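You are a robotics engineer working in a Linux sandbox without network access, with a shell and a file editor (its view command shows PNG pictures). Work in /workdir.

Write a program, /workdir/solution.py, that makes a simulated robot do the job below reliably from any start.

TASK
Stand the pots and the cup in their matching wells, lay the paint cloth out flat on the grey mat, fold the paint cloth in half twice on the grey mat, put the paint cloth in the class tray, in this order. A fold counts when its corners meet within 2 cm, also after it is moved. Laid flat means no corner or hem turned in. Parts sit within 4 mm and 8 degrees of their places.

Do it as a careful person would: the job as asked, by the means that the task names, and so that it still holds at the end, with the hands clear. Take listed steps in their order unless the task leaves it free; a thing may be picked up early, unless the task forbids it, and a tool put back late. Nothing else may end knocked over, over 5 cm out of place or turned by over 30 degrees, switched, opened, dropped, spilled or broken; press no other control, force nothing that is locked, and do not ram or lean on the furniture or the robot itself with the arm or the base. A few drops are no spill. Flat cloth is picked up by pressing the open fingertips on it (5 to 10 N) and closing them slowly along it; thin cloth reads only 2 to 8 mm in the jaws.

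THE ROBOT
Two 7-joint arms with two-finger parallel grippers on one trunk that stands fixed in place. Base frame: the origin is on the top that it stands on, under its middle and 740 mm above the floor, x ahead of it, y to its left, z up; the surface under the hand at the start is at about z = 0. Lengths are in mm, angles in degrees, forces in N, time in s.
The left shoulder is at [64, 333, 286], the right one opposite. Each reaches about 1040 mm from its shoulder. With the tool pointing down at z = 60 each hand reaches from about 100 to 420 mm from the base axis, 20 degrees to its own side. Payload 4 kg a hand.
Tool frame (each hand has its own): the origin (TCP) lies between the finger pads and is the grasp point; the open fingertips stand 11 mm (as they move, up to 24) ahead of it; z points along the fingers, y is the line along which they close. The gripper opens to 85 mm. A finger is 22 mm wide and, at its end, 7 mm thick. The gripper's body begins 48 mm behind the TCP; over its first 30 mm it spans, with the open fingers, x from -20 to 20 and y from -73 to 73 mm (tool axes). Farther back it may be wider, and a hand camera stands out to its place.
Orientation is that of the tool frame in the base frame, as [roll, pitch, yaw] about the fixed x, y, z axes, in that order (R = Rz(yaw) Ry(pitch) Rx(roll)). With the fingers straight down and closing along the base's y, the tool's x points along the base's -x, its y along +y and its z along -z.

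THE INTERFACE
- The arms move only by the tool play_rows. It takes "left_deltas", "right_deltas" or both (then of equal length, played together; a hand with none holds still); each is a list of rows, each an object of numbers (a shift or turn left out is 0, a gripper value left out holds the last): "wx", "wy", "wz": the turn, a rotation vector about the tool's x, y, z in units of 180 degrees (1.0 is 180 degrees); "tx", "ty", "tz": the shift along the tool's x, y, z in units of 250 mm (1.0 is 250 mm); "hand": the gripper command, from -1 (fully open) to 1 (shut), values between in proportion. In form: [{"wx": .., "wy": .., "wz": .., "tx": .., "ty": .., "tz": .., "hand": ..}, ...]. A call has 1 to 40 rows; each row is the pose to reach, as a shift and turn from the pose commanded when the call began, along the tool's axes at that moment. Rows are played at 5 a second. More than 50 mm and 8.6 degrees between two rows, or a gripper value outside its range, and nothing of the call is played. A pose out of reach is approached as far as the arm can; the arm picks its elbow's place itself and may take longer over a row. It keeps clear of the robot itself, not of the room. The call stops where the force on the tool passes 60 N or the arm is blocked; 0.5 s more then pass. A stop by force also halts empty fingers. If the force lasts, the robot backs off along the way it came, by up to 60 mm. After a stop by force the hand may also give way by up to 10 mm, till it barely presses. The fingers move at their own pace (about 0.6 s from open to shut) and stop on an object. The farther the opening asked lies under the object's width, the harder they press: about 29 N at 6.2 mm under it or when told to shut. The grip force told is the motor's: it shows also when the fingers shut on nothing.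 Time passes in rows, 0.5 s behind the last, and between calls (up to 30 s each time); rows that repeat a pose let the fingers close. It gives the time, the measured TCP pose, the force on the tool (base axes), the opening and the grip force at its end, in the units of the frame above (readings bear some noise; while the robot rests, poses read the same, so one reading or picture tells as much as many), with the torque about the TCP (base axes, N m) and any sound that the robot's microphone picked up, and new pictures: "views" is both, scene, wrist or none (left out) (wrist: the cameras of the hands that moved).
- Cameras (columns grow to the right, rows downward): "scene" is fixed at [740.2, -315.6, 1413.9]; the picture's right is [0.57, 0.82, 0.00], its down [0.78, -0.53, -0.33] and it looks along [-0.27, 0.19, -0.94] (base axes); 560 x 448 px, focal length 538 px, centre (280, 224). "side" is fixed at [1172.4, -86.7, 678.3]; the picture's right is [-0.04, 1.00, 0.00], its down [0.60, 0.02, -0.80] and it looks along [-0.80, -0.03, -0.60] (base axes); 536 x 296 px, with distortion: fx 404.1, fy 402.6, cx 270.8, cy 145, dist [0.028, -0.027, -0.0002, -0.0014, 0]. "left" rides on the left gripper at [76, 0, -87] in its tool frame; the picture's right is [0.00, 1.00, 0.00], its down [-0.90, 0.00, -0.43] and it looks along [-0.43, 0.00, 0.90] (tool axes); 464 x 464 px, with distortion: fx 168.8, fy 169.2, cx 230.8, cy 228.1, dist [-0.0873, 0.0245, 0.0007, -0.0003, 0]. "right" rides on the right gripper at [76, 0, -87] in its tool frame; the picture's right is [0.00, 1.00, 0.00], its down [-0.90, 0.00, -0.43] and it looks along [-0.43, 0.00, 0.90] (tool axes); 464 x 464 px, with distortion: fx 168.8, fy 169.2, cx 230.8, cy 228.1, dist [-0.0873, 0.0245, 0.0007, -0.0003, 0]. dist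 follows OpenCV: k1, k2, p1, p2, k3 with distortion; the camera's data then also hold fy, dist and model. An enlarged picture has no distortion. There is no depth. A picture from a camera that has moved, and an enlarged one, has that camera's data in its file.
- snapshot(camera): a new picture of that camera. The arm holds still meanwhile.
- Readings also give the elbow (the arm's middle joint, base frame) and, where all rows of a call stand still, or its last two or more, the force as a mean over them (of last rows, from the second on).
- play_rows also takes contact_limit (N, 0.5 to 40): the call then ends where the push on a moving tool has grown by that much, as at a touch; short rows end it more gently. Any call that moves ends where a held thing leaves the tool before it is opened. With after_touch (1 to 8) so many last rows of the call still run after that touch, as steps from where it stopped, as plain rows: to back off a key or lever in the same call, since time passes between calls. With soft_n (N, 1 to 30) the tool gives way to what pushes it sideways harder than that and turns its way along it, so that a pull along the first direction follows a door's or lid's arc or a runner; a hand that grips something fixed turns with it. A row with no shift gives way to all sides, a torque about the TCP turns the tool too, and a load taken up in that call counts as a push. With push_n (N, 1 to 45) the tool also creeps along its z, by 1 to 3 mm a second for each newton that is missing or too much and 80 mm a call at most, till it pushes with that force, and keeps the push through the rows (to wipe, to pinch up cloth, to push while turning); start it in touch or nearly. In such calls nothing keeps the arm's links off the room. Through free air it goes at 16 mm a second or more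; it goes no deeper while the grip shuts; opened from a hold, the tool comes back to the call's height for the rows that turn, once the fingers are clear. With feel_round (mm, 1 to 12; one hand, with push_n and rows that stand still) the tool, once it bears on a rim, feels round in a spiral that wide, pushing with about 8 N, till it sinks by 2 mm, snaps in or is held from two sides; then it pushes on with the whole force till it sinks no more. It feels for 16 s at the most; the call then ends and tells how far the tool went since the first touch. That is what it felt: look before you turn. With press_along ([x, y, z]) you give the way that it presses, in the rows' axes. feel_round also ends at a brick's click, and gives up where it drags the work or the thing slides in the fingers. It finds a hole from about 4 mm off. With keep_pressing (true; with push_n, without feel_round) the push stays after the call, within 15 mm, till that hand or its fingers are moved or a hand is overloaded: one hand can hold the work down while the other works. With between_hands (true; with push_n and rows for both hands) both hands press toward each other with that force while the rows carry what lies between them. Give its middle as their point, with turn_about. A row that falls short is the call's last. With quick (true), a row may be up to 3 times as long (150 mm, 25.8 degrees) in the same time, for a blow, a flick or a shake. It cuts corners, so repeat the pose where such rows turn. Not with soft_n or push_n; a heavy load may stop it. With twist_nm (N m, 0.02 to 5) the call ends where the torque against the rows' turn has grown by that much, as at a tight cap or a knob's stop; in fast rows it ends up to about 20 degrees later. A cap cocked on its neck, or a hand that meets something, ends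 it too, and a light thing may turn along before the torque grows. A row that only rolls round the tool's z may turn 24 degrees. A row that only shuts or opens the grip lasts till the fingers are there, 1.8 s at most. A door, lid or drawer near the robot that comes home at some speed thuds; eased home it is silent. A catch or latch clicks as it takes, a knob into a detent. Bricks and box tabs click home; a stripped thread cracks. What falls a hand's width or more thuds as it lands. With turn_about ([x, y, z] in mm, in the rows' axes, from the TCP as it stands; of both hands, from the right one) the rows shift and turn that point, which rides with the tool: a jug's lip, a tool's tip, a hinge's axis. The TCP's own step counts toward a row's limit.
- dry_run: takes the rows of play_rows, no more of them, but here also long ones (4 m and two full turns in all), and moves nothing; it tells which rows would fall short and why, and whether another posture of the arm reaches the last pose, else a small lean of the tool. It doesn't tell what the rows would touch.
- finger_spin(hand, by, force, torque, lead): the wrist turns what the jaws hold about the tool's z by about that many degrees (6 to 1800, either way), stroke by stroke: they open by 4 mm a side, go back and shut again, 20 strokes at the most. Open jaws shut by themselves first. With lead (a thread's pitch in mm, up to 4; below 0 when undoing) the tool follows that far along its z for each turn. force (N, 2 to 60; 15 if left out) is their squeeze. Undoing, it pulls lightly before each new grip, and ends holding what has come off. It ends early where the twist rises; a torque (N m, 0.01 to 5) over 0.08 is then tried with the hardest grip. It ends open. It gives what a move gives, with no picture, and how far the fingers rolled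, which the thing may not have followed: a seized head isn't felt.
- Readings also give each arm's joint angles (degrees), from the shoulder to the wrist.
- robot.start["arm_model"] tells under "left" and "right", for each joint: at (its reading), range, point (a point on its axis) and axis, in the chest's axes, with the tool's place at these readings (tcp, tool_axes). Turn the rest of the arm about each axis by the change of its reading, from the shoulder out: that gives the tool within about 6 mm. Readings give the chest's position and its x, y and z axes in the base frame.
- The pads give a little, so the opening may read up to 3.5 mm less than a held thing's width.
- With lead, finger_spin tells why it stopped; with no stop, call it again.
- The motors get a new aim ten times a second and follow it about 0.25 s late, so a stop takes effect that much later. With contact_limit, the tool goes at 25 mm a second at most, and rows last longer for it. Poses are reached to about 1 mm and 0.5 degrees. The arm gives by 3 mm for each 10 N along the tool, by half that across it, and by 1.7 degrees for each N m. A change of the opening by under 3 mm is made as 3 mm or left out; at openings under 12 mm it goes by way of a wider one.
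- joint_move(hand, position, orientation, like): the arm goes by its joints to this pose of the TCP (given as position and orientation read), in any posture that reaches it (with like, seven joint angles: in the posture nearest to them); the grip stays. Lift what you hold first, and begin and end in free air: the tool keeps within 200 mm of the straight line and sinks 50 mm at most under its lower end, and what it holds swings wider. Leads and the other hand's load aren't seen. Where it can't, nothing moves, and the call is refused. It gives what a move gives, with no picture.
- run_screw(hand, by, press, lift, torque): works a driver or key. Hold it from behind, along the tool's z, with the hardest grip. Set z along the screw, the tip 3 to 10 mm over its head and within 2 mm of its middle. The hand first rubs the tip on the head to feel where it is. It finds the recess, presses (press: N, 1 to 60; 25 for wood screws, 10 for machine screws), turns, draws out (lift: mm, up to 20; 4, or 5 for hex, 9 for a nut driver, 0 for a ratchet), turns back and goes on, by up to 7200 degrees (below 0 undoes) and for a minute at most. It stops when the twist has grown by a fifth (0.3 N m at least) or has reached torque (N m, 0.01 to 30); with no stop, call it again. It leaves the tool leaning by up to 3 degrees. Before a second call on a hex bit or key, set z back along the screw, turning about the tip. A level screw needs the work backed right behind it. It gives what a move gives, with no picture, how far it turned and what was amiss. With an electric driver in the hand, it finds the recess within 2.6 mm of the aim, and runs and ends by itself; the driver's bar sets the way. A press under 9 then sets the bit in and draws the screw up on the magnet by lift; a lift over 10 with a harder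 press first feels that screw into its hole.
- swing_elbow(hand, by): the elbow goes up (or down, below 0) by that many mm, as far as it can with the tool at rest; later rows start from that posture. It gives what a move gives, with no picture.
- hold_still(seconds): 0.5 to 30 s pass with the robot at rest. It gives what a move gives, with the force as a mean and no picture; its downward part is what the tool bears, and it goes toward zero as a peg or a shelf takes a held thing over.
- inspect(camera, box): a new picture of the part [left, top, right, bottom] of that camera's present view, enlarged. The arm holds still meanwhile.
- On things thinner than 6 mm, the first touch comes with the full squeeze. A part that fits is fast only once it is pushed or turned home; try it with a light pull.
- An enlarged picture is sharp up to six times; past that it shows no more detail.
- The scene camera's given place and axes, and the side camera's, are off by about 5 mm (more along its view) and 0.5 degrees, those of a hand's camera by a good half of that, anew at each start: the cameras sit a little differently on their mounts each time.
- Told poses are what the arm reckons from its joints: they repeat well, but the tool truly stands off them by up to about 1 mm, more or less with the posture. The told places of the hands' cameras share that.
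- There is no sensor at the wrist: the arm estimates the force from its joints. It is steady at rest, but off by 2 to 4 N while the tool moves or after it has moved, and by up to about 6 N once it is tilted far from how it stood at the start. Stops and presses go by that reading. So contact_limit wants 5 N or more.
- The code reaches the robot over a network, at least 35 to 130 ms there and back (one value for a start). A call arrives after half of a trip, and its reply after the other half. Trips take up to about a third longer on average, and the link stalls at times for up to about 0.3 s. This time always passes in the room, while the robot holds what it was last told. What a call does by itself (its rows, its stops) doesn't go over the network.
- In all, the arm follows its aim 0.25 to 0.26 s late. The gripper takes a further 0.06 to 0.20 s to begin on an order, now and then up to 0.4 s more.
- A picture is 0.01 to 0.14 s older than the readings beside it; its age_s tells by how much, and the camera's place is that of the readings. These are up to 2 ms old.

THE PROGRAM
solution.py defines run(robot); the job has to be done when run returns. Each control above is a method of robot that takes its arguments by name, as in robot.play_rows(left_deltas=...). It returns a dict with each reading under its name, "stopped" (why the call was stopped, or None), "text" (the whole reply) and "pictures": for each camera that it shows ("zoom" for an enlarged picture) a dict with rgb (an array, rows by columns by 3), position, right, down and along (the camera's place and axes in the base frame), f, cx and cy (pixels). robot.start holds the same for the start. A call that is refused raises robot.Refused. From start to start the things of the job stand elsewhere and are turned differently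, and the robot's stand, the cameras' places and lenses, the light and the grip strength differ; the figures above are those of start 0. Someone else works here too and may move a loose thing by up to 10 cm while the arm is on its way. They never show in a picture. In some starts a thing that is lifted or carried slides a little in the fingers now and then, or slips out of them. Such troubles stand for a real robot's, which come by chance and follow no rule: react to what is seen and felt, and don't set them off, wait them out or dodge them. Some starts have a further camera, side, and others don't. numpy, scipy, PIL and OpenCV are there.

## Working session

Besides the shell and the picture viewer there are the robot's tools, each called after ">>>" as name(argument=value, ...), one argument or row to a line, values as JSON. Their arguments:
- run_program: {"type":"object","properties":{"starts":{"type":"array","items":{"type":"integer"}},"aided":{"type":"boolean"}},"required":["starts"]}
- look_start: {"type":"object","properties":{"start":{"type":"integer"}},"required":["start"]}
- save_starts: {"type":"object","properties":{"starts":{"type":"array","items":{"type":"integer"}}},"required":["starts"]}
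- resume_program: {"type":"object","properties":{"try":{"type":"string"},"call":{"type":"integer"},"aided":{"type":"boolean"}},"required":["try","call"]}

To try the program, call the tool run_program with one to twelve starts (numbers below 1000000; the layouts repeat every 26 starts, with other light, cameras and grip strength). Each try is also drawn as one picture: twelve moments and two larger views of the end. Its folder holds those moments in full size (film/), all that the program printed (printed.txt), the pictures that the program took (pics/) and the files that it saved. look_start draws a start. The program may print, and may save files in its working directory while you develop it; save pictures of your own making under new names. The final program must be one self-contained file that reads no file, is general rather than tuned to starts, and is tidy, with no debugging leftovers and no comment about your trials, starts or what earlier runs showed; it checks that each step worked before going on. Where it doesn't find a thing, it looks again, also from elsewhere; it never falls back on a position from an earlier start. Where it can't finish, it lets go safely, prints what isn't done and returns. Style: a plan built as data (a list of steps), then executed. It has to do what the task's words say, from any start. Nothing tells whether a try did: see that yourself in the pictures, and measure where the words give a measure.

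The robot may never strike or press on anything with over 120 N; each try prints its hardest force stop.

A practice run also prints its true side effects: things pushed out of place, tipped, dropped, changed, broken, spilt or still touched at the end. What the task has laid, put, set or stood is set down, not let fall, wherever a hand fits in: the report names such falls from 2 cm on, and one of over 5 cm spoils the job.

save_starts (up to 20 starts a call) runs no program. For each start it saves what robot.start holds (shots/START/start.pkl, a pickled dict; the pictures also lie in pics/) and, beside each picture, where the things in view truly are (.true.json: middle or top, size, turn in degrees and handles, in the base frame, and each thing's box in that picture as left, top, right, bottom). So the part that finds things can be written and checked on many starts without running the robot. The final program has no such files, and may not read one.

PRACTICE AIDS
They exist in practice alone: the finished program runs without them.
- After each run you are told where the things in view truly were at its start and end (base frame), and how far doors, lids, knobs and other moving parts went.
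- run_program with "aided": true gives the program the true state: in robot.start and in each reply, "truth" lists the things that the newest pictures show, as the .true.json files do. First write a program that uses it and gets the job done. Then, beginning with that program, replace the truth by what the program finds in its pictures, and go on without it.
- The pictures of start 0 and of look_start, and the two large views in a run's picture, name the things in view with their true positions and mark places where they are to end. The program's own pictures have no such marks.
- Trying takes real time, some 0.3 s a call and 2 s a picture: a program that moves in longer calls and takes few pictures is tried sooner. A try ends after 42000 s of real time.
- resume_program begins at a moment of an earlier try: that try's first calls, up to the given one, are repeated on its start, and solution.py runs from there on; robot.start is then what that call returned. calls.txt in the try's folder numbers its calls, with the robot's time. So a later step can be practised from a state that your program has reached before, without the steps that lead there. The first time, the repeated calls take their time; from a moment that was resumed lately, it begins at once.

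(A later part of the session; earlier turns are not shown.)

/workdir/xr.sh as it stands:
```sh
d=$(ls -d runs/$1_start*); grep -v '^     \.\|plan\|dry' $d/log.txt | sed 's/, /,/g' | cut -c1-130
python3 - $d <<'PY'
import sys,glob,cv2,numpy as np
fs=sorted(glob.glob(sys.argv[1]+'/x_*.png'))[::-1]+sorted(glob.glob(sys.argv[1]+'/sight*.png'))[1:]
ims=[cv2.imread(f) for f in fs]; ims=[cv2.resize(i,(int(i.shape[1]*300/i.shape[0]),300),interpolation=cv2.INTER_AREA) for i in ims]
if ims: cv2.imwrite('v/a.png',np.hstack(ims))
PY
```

>>> resume_program(
  try="028_start13",
  call=76,
  aided=true,
)

```text
start 13: the program ran to its end; ended at 280 s after 34 calls; force stops 0; side effects: none; picture: runs/033_start13/film.png
truly, at the start (base frame, mm): white class paint pot middle [305.0, -159.0, 22.0], turned -113.0 degrees; yellow class paint pot middle [204.0, -222.0, 22.0], turned -140.0 degrees; red class paint pot middle [371.0, -145.0, 22.0], turned -104.0 degrees; blue class paint pot middle [84.0, 64.0, 22.0], turned -81.0 degrees; black class paint pot middle [90.0, -58.0, 22.0], turned -130.0 degrees; green rinsing cup middle [543.0, -123.0, 30.0], turned 70.0 degrees; paint cloth middle [273.0, -345.0, 19.0], its own corners [[287.0, -344.0, 1.0], [193.0, -434.0, 4.0], [363.0, -382.0, 1.0], [282.0, -192.0, 1.0]], 28% lying open; grey mat top [410.0, 170.0, 0.0], turned -90.0 degrees; class tray top [522.0, -312.0, 6.0], turned -90.0 degrees; class tray middle [495.0, -312.0, 10.0], turned -90.0 degrees
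truly, at the end (base frame, mm): white class paint pot middle [305.0, -159.0, 22.0], turned -113.0 degrees; yellow class paint pot middle [204.0, -221.0, 22.0], turned -138.0 degrees; red class paint pot middle [371.0, -145.0, 22.0], turned -104.0 degrees; blue class paint pot middle [84.0, 64.0, 22.0], turned -81.0 degrees; black class paint pot middle [90.0, -58.0, 22.0], turned -130.0 degrees; green rinsing cup middle [543.0, -123.0, 30.0], turned 70.0 degrees; paint cloth middle [529.0, -304.0, 10.0], its own corners [[601.0, -393.0, 9.0], [602.0, -395.0, 11.0], [599.0, -389.0, 7.0], [600.0, -385.0, 8.0]], 25% lying open; grey mat top [410.0, 170.0, 0.0], turned -90.0 degrees; class tray top [522.0, -312.0, 6.0], turned -90.0 degrees; class tray middle [495.0, -312.0, 10.0], turned -90.0 degrees; teal t-shirt middle [274.0, 563.0, 31.0], its own corners (two of the hem, then the upper outer ends) [[197.0, 556.0, 1.0], [269.0, 566.0, 1.0], [325.0, 462.0, 1.0], [220.0, 638.0, 1.0]], the middle of its top edge [359.0, 539.0, 5.0], 20% lying open; folded teal t-shirt middle [531.0, 555.0, 31.0], turned -89.0 degrees; folded teal t-shirt middle [530.0, 547.0, 10.0], turned -91.0 degrees
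```

```bash
cd /workdir; ./xr.sh 033
```

```text
SIGHT 1 right 210.6 ('[[649,253,1],[654,250,2],[641,-24,7],[638,-19,2]]',0.52) [(2,5,-1,1.0,1.0),(1,1,1,0.98,1.0)]
FOLDED excess [6.9 5.5 5.5 2.2] 0.522
   press left 9.9 3.3
PINCH 82.0 {'left': (2.7,11)}
SNAP ridge ('[[625,250,1],[628,247,2],[614,-23,6],[613,-19,1]]',0.44)
   press right 8.0 4.4
PINCH 82.0 {'right': (4.9,10)}
SNAP closed ('[[647,213,1],[649,206,2],[638,9,4],[636,12,2]]',0.37)
PEEK foldhang None ('[[769,36,34],[771,36,43],[740,32,33],[757,43,37]]',0.09)
PEEK foldlaid None ('[[630,25,2],[623,24,4],[619,29,1],[621,32,2]]',0.2)
SIGHT 2 right 251.4 ('[[638,25,1],[639,24,3],[623,28,1],[627,32,2]]',0.25) [(1,4,1,0.99,1.0),(2,114,-1,0.99,1.0)]
FOLDED excess [ 8.9  4.7  1.3 -6.4] 0.251
MISMATCH2 16
   press left 7.3 3.6
   press right 8.7 2.8
PINCH 50 {'left': (4.3,9),'right': (4.9,6)}
PEEK scooped None ('[[647,27,1],[648,27,2],[631,29,1],[634,33,2]]',0.21)
PEEK trayhang None ('[[647,-389,47],[648,-391,49],[631,-389,43],[644,-383,48]]',0.07)
PEEK traylaid None ('[[601,-391,9],[602,-392,11],[599,-387,7],[600,-383,8]]',0.2)
SIGHT 3 right 280.4 ('[[601,-393,9],[602,-395,11],[599,-389,7],[600,-385,8]]',0.25) [(1,3,1,1.0,1.0),(2,135,-1,0.98,1.0)]
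TRAY outline [[-61.0,108.0],[-26.0,-97.0],[108.0,-83.0],[97.0,113.0]]
MISMATCH3 10 280.4
```

View /workdir/v/a.png

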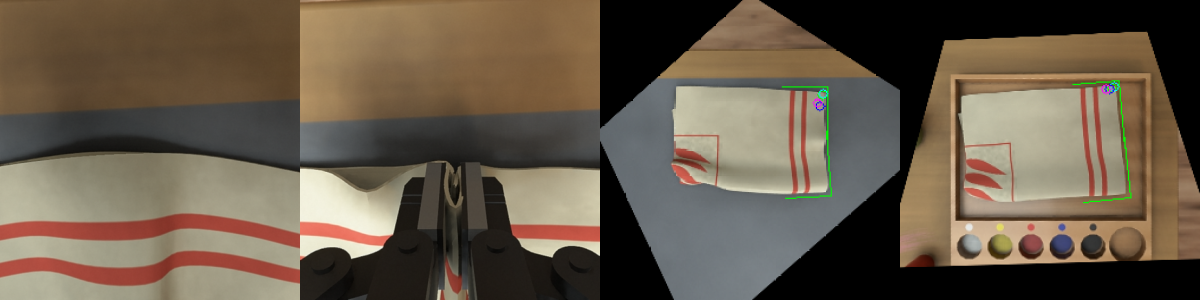

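```bash
cd /workdir; ls; wc -l src/*.py; cat build.sh
```

```text
build.sh
cd.py
cl.sh
corners.py
dev.py
ex.sh
fake.py
lg.py
looks.py
mont.py
pics
pin.py
runs
sh.sh
shots
sights.py
solution.py
src
start0
sum.sh
t1.py
t10.py
t11.py
t12.py
t13.py
t14.py
t15.py
t2.py
t3.py
t4.py
t5.py
t6.py
t7.py
t8.py
t9.py
tile.py
v
xr.sh
   263 src/a_motion.py
   121 src/b_camera.py
   239 src/c_rigid.py
   436 src/d_pots.py
    18 src/e1.py
    46 src/e10.py
   135 src/e11.py
    19 src/e12.py
    36 src/e13.py
    73 src/e14.py
    19 src/e15.py
    26 src/e16.py
    18 src/e17.py
    14 src/e2.py
    15 src/e3.py
     8 src/e4.py
   102 src/e5.py
    68 src/e6.py
   105 src/e7.py
    79 src/e8.py
   130 src/e9.py
   214 src/f_sight.py
   297 src/g_hands.py
   403 src/g_work.py
    61 src/x_base.py
    42 src/x_dev.py
    63 src/x_lab.py
  3050 total
#!/bin/sh
cd /workdir/src && cat a_motion.py b_camera.py c_rigid.py d_pots.py $(ls f_*.py g_*.py 2>/dev/null) x_dev.py $1.py > ../solution.py && cd .. && python3 -c "import solution"
```

```bash
cd /workdir; cat src/g_work.py
```

```text
HEM_INSET, RIDGE_INSET, PLEAT = 15.0, 44.0, 22.0
OVERHANG, MAT_MARGIN = 10.0, 28.0
OUTWARD = {"left": np.array([0.0, 1.0]), "right": np.array([0.0, -1.0])}
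AHEAD = np.array([1.0, 0.0])
KITE_HANG, WIDEST_SPAN = 425.0, 440.0
ONE_LAYER = 3.4

Span = collections.namedtuple("Span", "bias length limit")
SPANS = {"long": Span(0.0, LONG - 2 * HEM_INSET, LONG - 5), "short": Span(90.0, SHORT - 2 * HEM_INSET, SHORT - 5),
         "long or diagonal": Span(10.0, 360.0, WIDEST_SPAN), "short or more": Span(90.0, 250.0, WIDEST_SPAN)}
Fold = collections.namedtuple("Fold", "width length insets force gap doubled")
FIRST_FOLD = Fold(LONG, SHORT, (14, 14), 8.0, 50.0, False)
SECOND_FOLD = Fold(SHORT, LONG / 2, (14, 18), 12.0, 82.0, True)


def corner_pinch(corner, span=SPANS["long"]):
    """A pinch at a corner that makes a pleat along one of its hems and keeps off its very tip."""
    if not corner.side:
        return Pinch(corner.place(RIDGE_INSET + 4, 0), corner.course)
    if span.bias < 45:
        return Pinch(corner.place(HEM_INSET, RIDGE_INSET), corner.course + 90)
    return Pinch(corner.place(RIDGE_INSET, HEM_INSET), corner.course)


class ClothWork:
    """Lays the cloth flat, folds it twice and puts it in the tray.

    The table's far edge serves as a smoother: a corner that hangs over it and is drawn back can't turn in."""

    def __init__(self, rig, pots):
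        self.rig, self.pots, self.hands = rig, pots, ClothHands(rig)
        self.mat = None
        self.place = None
        self.laid = None
        self.depth = SHORT
        self.missed = []
        self.grips = {}
        self.repairs = 0
        self.quad = None

    def find_mat(self):
        self.place = self.pots.cloth[:, :2].mean(axis=0)
        self.hands.posts = np.vstack([ROBOT_POSTS, self.pots.posts(None)[1:]])
        rough = find_mat(self.rig.view("scene"))
        centre = rough.centre if rough else np.array([400.0, 100.0])
        for hand, shift in (("right", (140, -40)), ("right", (200, -150)), ("left", (140, 40))):
            self.hands.hover(hand, centre + shift, 400)
            self.mat = find_mat(self.rig.view(hand))
            log("MAT", self.mat)  #D
            if self.mat and self.mat.edge:
                return
        raise Trouble("the grey mat and the table's edge weren't found")

    @property
    def middle(self):
        """The y on the mat at which both hands work best."""
        return float(np.clip(0, self.mat.centre[1] - 45, self.mat.centre[1] + 45))

    def on_mat(self, quad):
        return bool((np.abs(quad - self.mat.centre) < MAT_SIZE / 2).all())

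    def on_table(self, xy):
        """Whether both fingers of a pinch at this place find the table under them."""
        return xy[0] < self.mat.edge - 35 and xy[1] > self.pots.tray.centre[1] - 90

    def sight(self, hand, place, radius, height=1.0):
        sight = ClothSight(self.hands.look(hand, place, radius), place, radius + 40, height)
        report(self, sight, hand)  #D
        return sight

    def find_cloth(self, radius=290.0, height=1.0):
        """A sight of the whole cloth: where it was left, or else anywhere on the table."""
        for place in np.array([self.place, self.mat.centre, (280, -330), (480, -330), (300, 330), (230, 0)], float):
            sight = self.sight("right" if place[1] < 300 else "left", place, radius, height)
            if sight.centre is not None and (sight.cut_off or norm(sight.centre - place) > 0.4 * radius):
                sight = self.sight("right" if sight.centre[1] < 300 else "left", sight.centre, radius, height)
            if sight.centre is not None:
                self.place = sight.centre
                return sight
        raise Trouble("the cloth wasn't found")

    def doubt(self, corner):
        """What speaks against pinching at a corner."""
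        return 200 * (1 - corner.sure) + 70 * sum(norm(corner.xy - xy) < 30 for xy in self.missed[1:])

    def take(self, plan, corners):
        """Pinches as planned and notes how each corner sits in its hand, and how good a hold that is."""
        for hand, corner in corners.items():
            self.grips[hand] = corner._replace(course=corner.course - plan.poses[hand].yaw)
            self.missed.append(corner.xy)
        self.hands.pinch(plan)
        self.missed, self.laid = [], None
        for hand in self.hands.held:
            flaw = 0.3 * (self.rig.gap(hand) > ONE_LAYER) if hand in corners else 0.15
            self.grips[hand] = self.grips[hand]._replace(score=self.grips[hand].score - flaw)

    def in_hand(self, hand):
        """The corner that a hand holds, as it is turned now."""
        grip = self.grips[hand]
        return grip._replace(xy=self.hands.tip(hand)[:2], course=grip.course + self.rig.pose(hand).yaw)

    @property
    def keeper(self):
        """The hand with the better hold."""
        return max(self.hands.held, key=lambda hand: self.grips[hand].score)

    def trail_moves(self, hand, corner, pinches, start, cost=0.0):
        """Moves that let the cloth hang by one corner beyond the table's edge and trail it onto the mat."""
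        side = OUTWARD[hand][1]
        twists = (0,) if pinches else (0, 50, -50, 100, -100, 160, -160)
        for veer, pull, lap, twist in itertools.product((20, 10, 0), (0, 110, 220, 330), (-360, 0, 360), twists):
            way = along(180 - side * veer)
            brink = np.array([self.mat.edge + 80, self.middle - side * 50])
            end = brink + way * (375 + (brink[0] - self.mat.far + 10) / -way[0])
            turn = wrap(heading(-way) - corner.side * 30 - corner.course) + lap + twist
            middle = np.array([self.mat.centre[0], brink[1]])
            high = KITE_HANG + 65
            trail = [at(middle, high), at(brink, high), at(brink, 150), at((brink + end) / 2, 150), at(end, 150)]
            over = start[:2] + pull * unit(middle - start[:2])
            path = [(at(start, start[2] + 40), 0), (at(start[:2] + (over - start[:2]) / 3, max(start[2] + 40, 220)), 0),
                    (at(over, high), turn / 3)] + [(point, turn) for point in trail]
            if abs(turn) < 270:
                effort = 0.4 * (20 - veer) + 0.03 * pull + 0.08 * abs(turn) + 0.5 * abs(twist)
                yield Move(cost + effort, pinches, {hand: path}, (corner, way))

    def trail(self, plan):
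        self.hands.carry(plan, 0, 1, speed=100)
        self.hands.carry(plan, 1, 5, rest=2)
        self.hands.carry(plan, 5, speed=160)
        (hand,) = plan.ways
        self.place = self.hands.tip(hand)[:2] - 240 * plan.move.note[1]
        self.laid = "trailed"

    def take_corner(self, sight):
        """Trails the cloth by an open corner, or else by what sticks out most, so that a far corner comes to lie open."""
        moves = []
        for corner, span, hand in itertools.product(sight.corners[:3] + sight.tips()[:5], ("long", "short"), HANDS):
            pinch = corner_pinch(corner, SPANS[span])
            if (corner.side or span == "long") and self.on_table(pinch.xy):
                cost = self.doubt(corner) + 40 * (span == "short")
                moves += self.trail_moves(hand, corner, {hand: pinch}, at(pinch.xy, 0), cost)
        plan = self.hands.plan(moves)
        self.take(plan, {hand: plan.move.note[0] for hand in plan.poses})
        self.trail(plan)

    def trail_again(self):
        """Lets the cloth hang from the better hold alone and trails it onto the mat."""
        keeper = self.keeper
        if other(keeper) in self.hands.held:
            self.hands.release([other(keeper)])
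        self.hands.go(self.hands.approach({}))
        self.trail(self.hands.plan(self.trail_moves(keeper, self.in_hand(keeper), {}, self.hands.tip(keeper))))

    def drape(self, span, end, low=12.0):
        """Each hand's points that sweep cloth, held taut over this span, over the mat as far as x = end."""
        hang = 345.0 if span < 300 else 226.0 if span < 390 else 200.0
        sweep = [(1.25 * hang + 60, hang + 22), (1.05 * hang, hang - 3), (0.7 * hang, 0.88 * hang),
                 (0.35 * hang, 0.62 * hang), (0.13 * hang, 0.3 * hang), (0, low)]
        return {hand: [at((max(end - back, 260), self.middle) + OUTWARD[hand] * span / 2, z) for back, z in sweep]
                for hand in HANDS}

    def spread_moves(self, corners, kind, cost):
        """Moves that pinch these corners and hold the cloth up between both hands."""
        span = SPANS[kind]
        pinches = {hand: corner_pinch(corner, span) for hand, corner in corners.items()}
        if not all(self.on_table(pinch.xy) for pinch in pinches.values()):
            return
        grips = {hand: corners.get(hand) or self.in_hand(hand) for hand in HANDS}
        starts = {hand: at(pinches[hand].xy, 0) if hand in pinches else self.hands.tip(hand) for hand in HANDS}
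        near = min(norm(starts["left"] - starts["right"]) - 10, span.length - 25)
        drape = self.drape(span.length, self.mat.edge + OVERHANG)
        twists = [(0,) if hand in pinches and grips[hand].side else (0, 35, -35, 70, -70) for hand in HANDS]
        for laps, twist in itertools.product(itertools.product((0, -360, 360), repeat=2), itertools.product(*twists)):
            turns = {hand: wrap(heading(-OUTWARD[hand]) - grips[hand].side * span.bias - grips[hand].course) + lap + by
                     for hand, lap, by in zip(HANDS, laps, twist)}
            if max(map(abs, turns.values())) < 200:
                paths = {}
                for hand, start in starts.items():
                    high = at((400, self.middle) + OUTWARD[hand] * near / 2, 400 if span.bias > 45 else 340)
                    paths[hand] = [(at(start, max(start[2], 35)), 0), (at((start + high) / 2, high[2] - 80), turns[hand] / 2)]
                    paths[hand] += [(point, turns[hand]) for point in [high] + drape[hand]]
                effort = 0.2 * sum(map(abs, turns.values())) + 1.5 * sum(map(abs, twist))
                yield Move(cost + effort, pinches, paths, (corners, kind))

    def spread(self, moves):
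        """Holds the cloth taut between both hands and lays it down; the hand with the better hold keeps it.

        A hem is laid over the table's edge. Anything else would slide off there, and is laid on the mat."""
        plan = self.hands.plan(moves)
        corners, kind = plan.move.note
        self.take(plan, corners)
        self.hands.carry(plan, 0, 1, speed=100)
        self.hands.carry(plan, 1, 3, speed=170, rest=1)
        span = self.hands.stretch(SPANS[kind].limit) - 8
        log("SPAN", kind, round(span + 8), {h: round(self.grips[h].score, 2) for h in HANDS}); peek(self, "hang")  #D
        hem = all(self.grips[hand].side for hand in HANDS) and min(abs(span + 24 - side) for side in (LONG, SHORT)) < 13
        if not hem and span < 300:
            return self.trail_again()
        end = self.mat.edge + OVERHANG if hem else self.mat.far - 45
        paths = {hand: [(point, 0) for point in points] for hand, points in self.drape(span, end, 12 if hem else 35).items()}
        ways = follow({hand: self.rig.pose(hand) for hand in HANDS}, paths)
        if not ways:
            raise NoWay("the hands found no way to lay the cloth down")
        self.hands.go({hand: way[:1] for hand, way in ways.items()}, speed=140, rest=2)
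        self.hands.go({hand: way[1:] for hand, way in ways.items()}, speed=130)
        peek(self, "edge")  #D
        self.depth = LONG if span < 300 else SHORT
        self.place = np.array([end - self.depth / 2 + 25, self.middle])
        self.hands.release([other(self.keeper)], AHEAD, 60)
        self.laid = "over the edge" if hem else "on the mat"

    def take_hem(self, sight):
        """Spreads the cloth by a hem that lies open from end to end; tells whether there was one.

        A corner that is turned in is taken along to the table's edge, with either face down in turn."""
        moves = []
        for first, second, length in sight.hems():
            for left, right in ((first, second), (second, first)):
                flips = wrap(heading(sight.centre - left.xy) - heading(right.xy - left.xy)) > 0
                cost = 200 * (2 - left.score - right.score) + 20 * (length == SHORT) + 10 * flips
                if sight.frame:
                    cost += 300 * (min(left.tip, right.tip) > 0.85) + 150 * (flips != self.repairs % 2)
                kind = "long" if length == LONG else "short"
                moves += self.spread_moves({"left": left, "right": right}, kind, cost)
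        self.repairs += bool(sight.frame)
        try:
            self.spread(moves)
        except NoWay:
            if self.hands.held:
                raise
            return False
        return True

    def take_next(self):
        """While one hand keeps its hold, the other takes the far corner of a trail, or of doubled cloth the side
        corner that sticks out most: that one lies on top."""
        keeper, trailed = self.keeper, self.laid == "trailed"
        hand, held = other(keeper), self.hands.tip(keeper)[:2]
        sight = self.sight(hand, self.place, 190 if trailed else 250)
        if self.laid == "over the edge" and sight.share > 0.6:
            return self.draw_back(sight)
        if self.laid == "on the mat" and (sight.share > 0.78 or any(sight.hems())):
            return self.hands.release([keeper], AHEAD, 60)
        corners = [corner for corner in sight.corners + sight.tips()
                   if corner.xy[0] < self.mat.edge - 12 and norm(corner_pinch(corner).xy - held) > 150]
        merits = [4 * norm(held - corner.xy) if trailed else -1.5 * corner.xy[0] for corner in corners]
        moves = []
        for corner, merit in zip(corners, merits):
            short = not trailed and corner.side * wrap(heading(held - corner.xy) - corner.course) > 55
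            cost = self.doubt(corner) + max(max(merits) - merit - 100 * trailed, 0)
            moves += self.spread_moves({hand: corner}, "short or more" if short else "long or diagonal", cost)
        return self.spread(moves)

    def draw_back(self, sight):
        """Pins the cloth's near side, lets its held side hang over the table's edge, and draws it onto the mat."""
        keeper, places, ways = self.keeper, sight.places(28), {}
        near = self.mat.far - MAT_MARGIN - self.depth
        for hand in (other(keeper), keeper):
            pin = places[np.argmax(places @ (0.6 * OUTWARD[hand] - AHEAD))] + (6, 0) - 14 * OUTWARD[hand]
            if hand == keeper:
                self.hands.release([keeper], AHEAD, 60)
            ways[hand] = self.hands.pin(hand, pin, min(near + 34 - pin[0], -90) * AHEAD)
        peek(self, "over")  #D
        self.hands.draw(ways)
        self.place = np.array([near + self.depth / 2, sight.centre[1]])

    def free_idle_hands(self):
        """Lifts the hands that hold nothing off the table."""
        self.hands.held = {hand for hand in self.hands.held if self.rig.gap(hand) > 0.35}
        self.hands.pinning.clear()
        low = [hand for hand in HANDS if hand not in self.hands.held and self.hands.tip(hand)[2] < 60]
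        if low:
            self.hands.release(low)

    def let_go(self):
        """Sets down on the mat whatever the hands still hold."""
        self.free_idle_hands()
        tips = {hand: self.hands.tip(hand) for hand in self.hands.held}
        if tips:
            aside = self.hands.approach({})
            if aside:
                self.rig.move(aside)
            middle = np.mean(list(tips.values()), axis=0)
            self.place = np.array([self.mat.centre[0] + 20, self.middle])
            high = KITE_HANG if len(tips) == 1 else 260
            stages = [at(middle, max(middle[2], high)), at(self.place + (90, 0), high), at(self.place - (110, 0), 15)]
            ways = follow({hand: self.rig.pose(hand) for hand in tips},
                          {hand: [(stage + at(tip - middle, 0), 0) for stage in stages] for hand, tip in tips.items()})
            self.rig.move(ways or {hand: self.rig.pose(hand).but(z=60) for hand in tips}, speed=150)
            self.hands.release(list(tips))

    def lay_flat(self):
        """Works the cloth from hold to hold till it is seen to lie flat on the mat."""
        mishaps = 0
        for _ in range(V["rounds"]):
            try:
                if not self.hands.held:
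                    sight = self.find_cloth()
                    self.quad = np.array([corner.xy for corner in sight.frame])
                    if sight.lies_flat() and self.on_mat(self.quad):
                        return
                    if not self.take_hem(sight):
                        self.take_corner(sight)
                    mishaps = 0
                elif self.laid:
                    self.take_next()
                    mishaps = 0
                else:
                    self.trail_again()
            except Mishap as mishap:
                log("MISHAP", mishap)  #D
                self.free_idle_hands()
                mishaps += 1
                if mishaps > 1 or isinstance(mishap, NoWay):
                    self.laid = None
                if mishaps > 2:
                    self.let_go()
                    mishaps = 0
        raise Trouble("the cloth wouldn't lie flat")

    def fold(self, fold):
        """Pinches the middle of the cloth's first and third side, lifts it so that it hangs doubled beyond the
        table's edge, and draws it onto the mat."""
        ends = (self.quad[[0, 2]] + self.quad[[1, 3]]) / 2
        across = heading(self.quad[1] + self.quad[2] - self.quad[0] - self.quad[3])
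        line = unit(ends[1] - ends[0])
        pinches = [Pinch(ends[0] + fold.insets[0] * line, across, fold.force, fold.gap),
                   Pinch(ends[1] - fold.insets[1] * line, across, fold.force, fold.gap, waits=fold.doubled)]
        middle, hang = ends.mean(axis=0), (fold.width - fold.gap) / 2 + 3
        brink, ridge = self.mat.edge + 40, self.mat.far - MAT_MARGIN - hang
        points = [np.array([x, self.middle, z]) for x, z in ((middle[0], hang + 35), (brink, hang + 35), (brink, 35),
                                                             (ridge + 45, 25), (ridge, 4))]
        moves = []
        for order in (HANDS, HANDS[::-1]):
            turn = wrap(heading(OUTWARD[order[1]]) - heading(line))
            paths = {}
            for hand, pinch in zip(order, pinches):
                offset = pinch.xy - middle
                turned = [at(norm(offset) * along(heading(offset) + share * turn), 0) for share in (0.25, 0.5, 0.75, 1)]
                paths[hand] = [(at(pinch.xy, 30), 0), (at(pinch.xy, hang + 35), 0)]
                paths[hand] += [(at(middle, hang + 35) + by, turn * (k + 1) / 4) for k, by in enumerate(turned[:3])]
                paths[hand] += [(point + turned[3], turn) for point in points]
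            if abs(turn) < 120:
                moves.append(Move(0.2 * abs(turn), dict(zip(order, pinches)), paths))
        plan = self.hands.plan(moves)
        self.hands.pinch(plan)
        self.hands.carry(plan, 0, 1, speed=80)
        self.hands.carry(plan, 1, 7, speed=130, rest=1)
        peek(self, "foldhang")  #D
        self.hands.carry(plan, 7, speed=100)
        peek(self, "foldlaid")  #D
        self.place = np.array([self.mat.far - MAT_MARGIN - fold.width / 4, self.middle])

    def folded(self, fold, height):
        """Looks at the folded cloth and notes its outline, beginning with the side that faces the robot.
        Tells whether that is so small that the layers' corners must meet."""
        sight = self.find_cloth(0.55 * fold.length + 50, height)
        quad = sight.outline()
        self.quad = min((np.roll(quad, k, axis=0) for k in range(4)), key=lambda quad: quad[:2, 0].sum())
        excess = sides_of(self.quad) - [fold.length, fold.width / 2] * 2
        log("FOLDED excess", excess.round(1), round(sight.share, 3))  #D
        return True

    def fold_once(self):
        self.fold(FIRST_FOLD)
        self.hands.release(HANDS, -AHEAD)
        if not self.folded(FIRST_FOLD, 2):
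            raise Mishap("the first fold's corners don't meet")

    def fold_twice(self):
        self.fold(SECOND_FOLD)
        self.hands.release(HANDS, wide=44)
        if not self.folded(SECOND_FOLD, 4):
            raise Mishap("the second fold's corners don't meet")

    def put_in_tray(self):
        """Scoops up the last fold with both hands and draws the cloth over the tray's far wall into the tray."""
        tray, spine = self.pots.tray, self.quad[:2][np.argsort(-self.quad[:2, 1])]
        line = unit(spine[0] - spine[1])
        inward, half = along(heading(line) - 90), norm(spine[0] - spine[1]) / 2 - 18
        hang, turn = SHORT / 2 - V["deep"], wrap(tray.yaw - heading(inward))
        stages = [(137, hang + 55), (137, hang + 7), (102, hang + 5), (122 - hang, 30), (97 - hang, 13)]
        pinches, paths = {}, {}
        for hand in HANDS:
            v = OUTWARD[hand][1] * half
            xy = spine.mean(axis=0) + v * line + V["deep"] * inward
            pinches[hand] = Pinch(xy - (V["sgap"] / 2 - 4) * inward, heading(inward), V["sforce"], V["sgap"], True)
            paths[hand] = [(at(xy + ahead * inward, z), 0) for ahead, z in ((0, 30), (0.6 * hang, 0.8 * hang), (hang, hang + 55))]
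            paths[hand] += [(at(tray.place((u, v)), z), turn) for u, z in stages]
        plan = self.hands.plan([Move(0, pinches, paths)])
        self.hands.pinch(plan)
        peek(self, "scooped")  #D
        self.hands.carry(plan, 0, 1, speed=80)
        self.hands.carry(plan, 1, 4, speed=130, rest=2)
        peek(self, "trayhang")  #D
        self.hands.carry(plan, 4, speed=80)
        peek(self, "traylaid")  #D
        self.hands.release(HANDS, -0.5 * along(tray.yaw), 36)
        self.place = tray.place(Tray.BAY)
        sight = self.sight("right", self.place, 150, Tray.FLOOR + 4)
        if sight.centre is not None: log("TRAY outline", tray.local(sight.outline()).round().tolist())  #D
```

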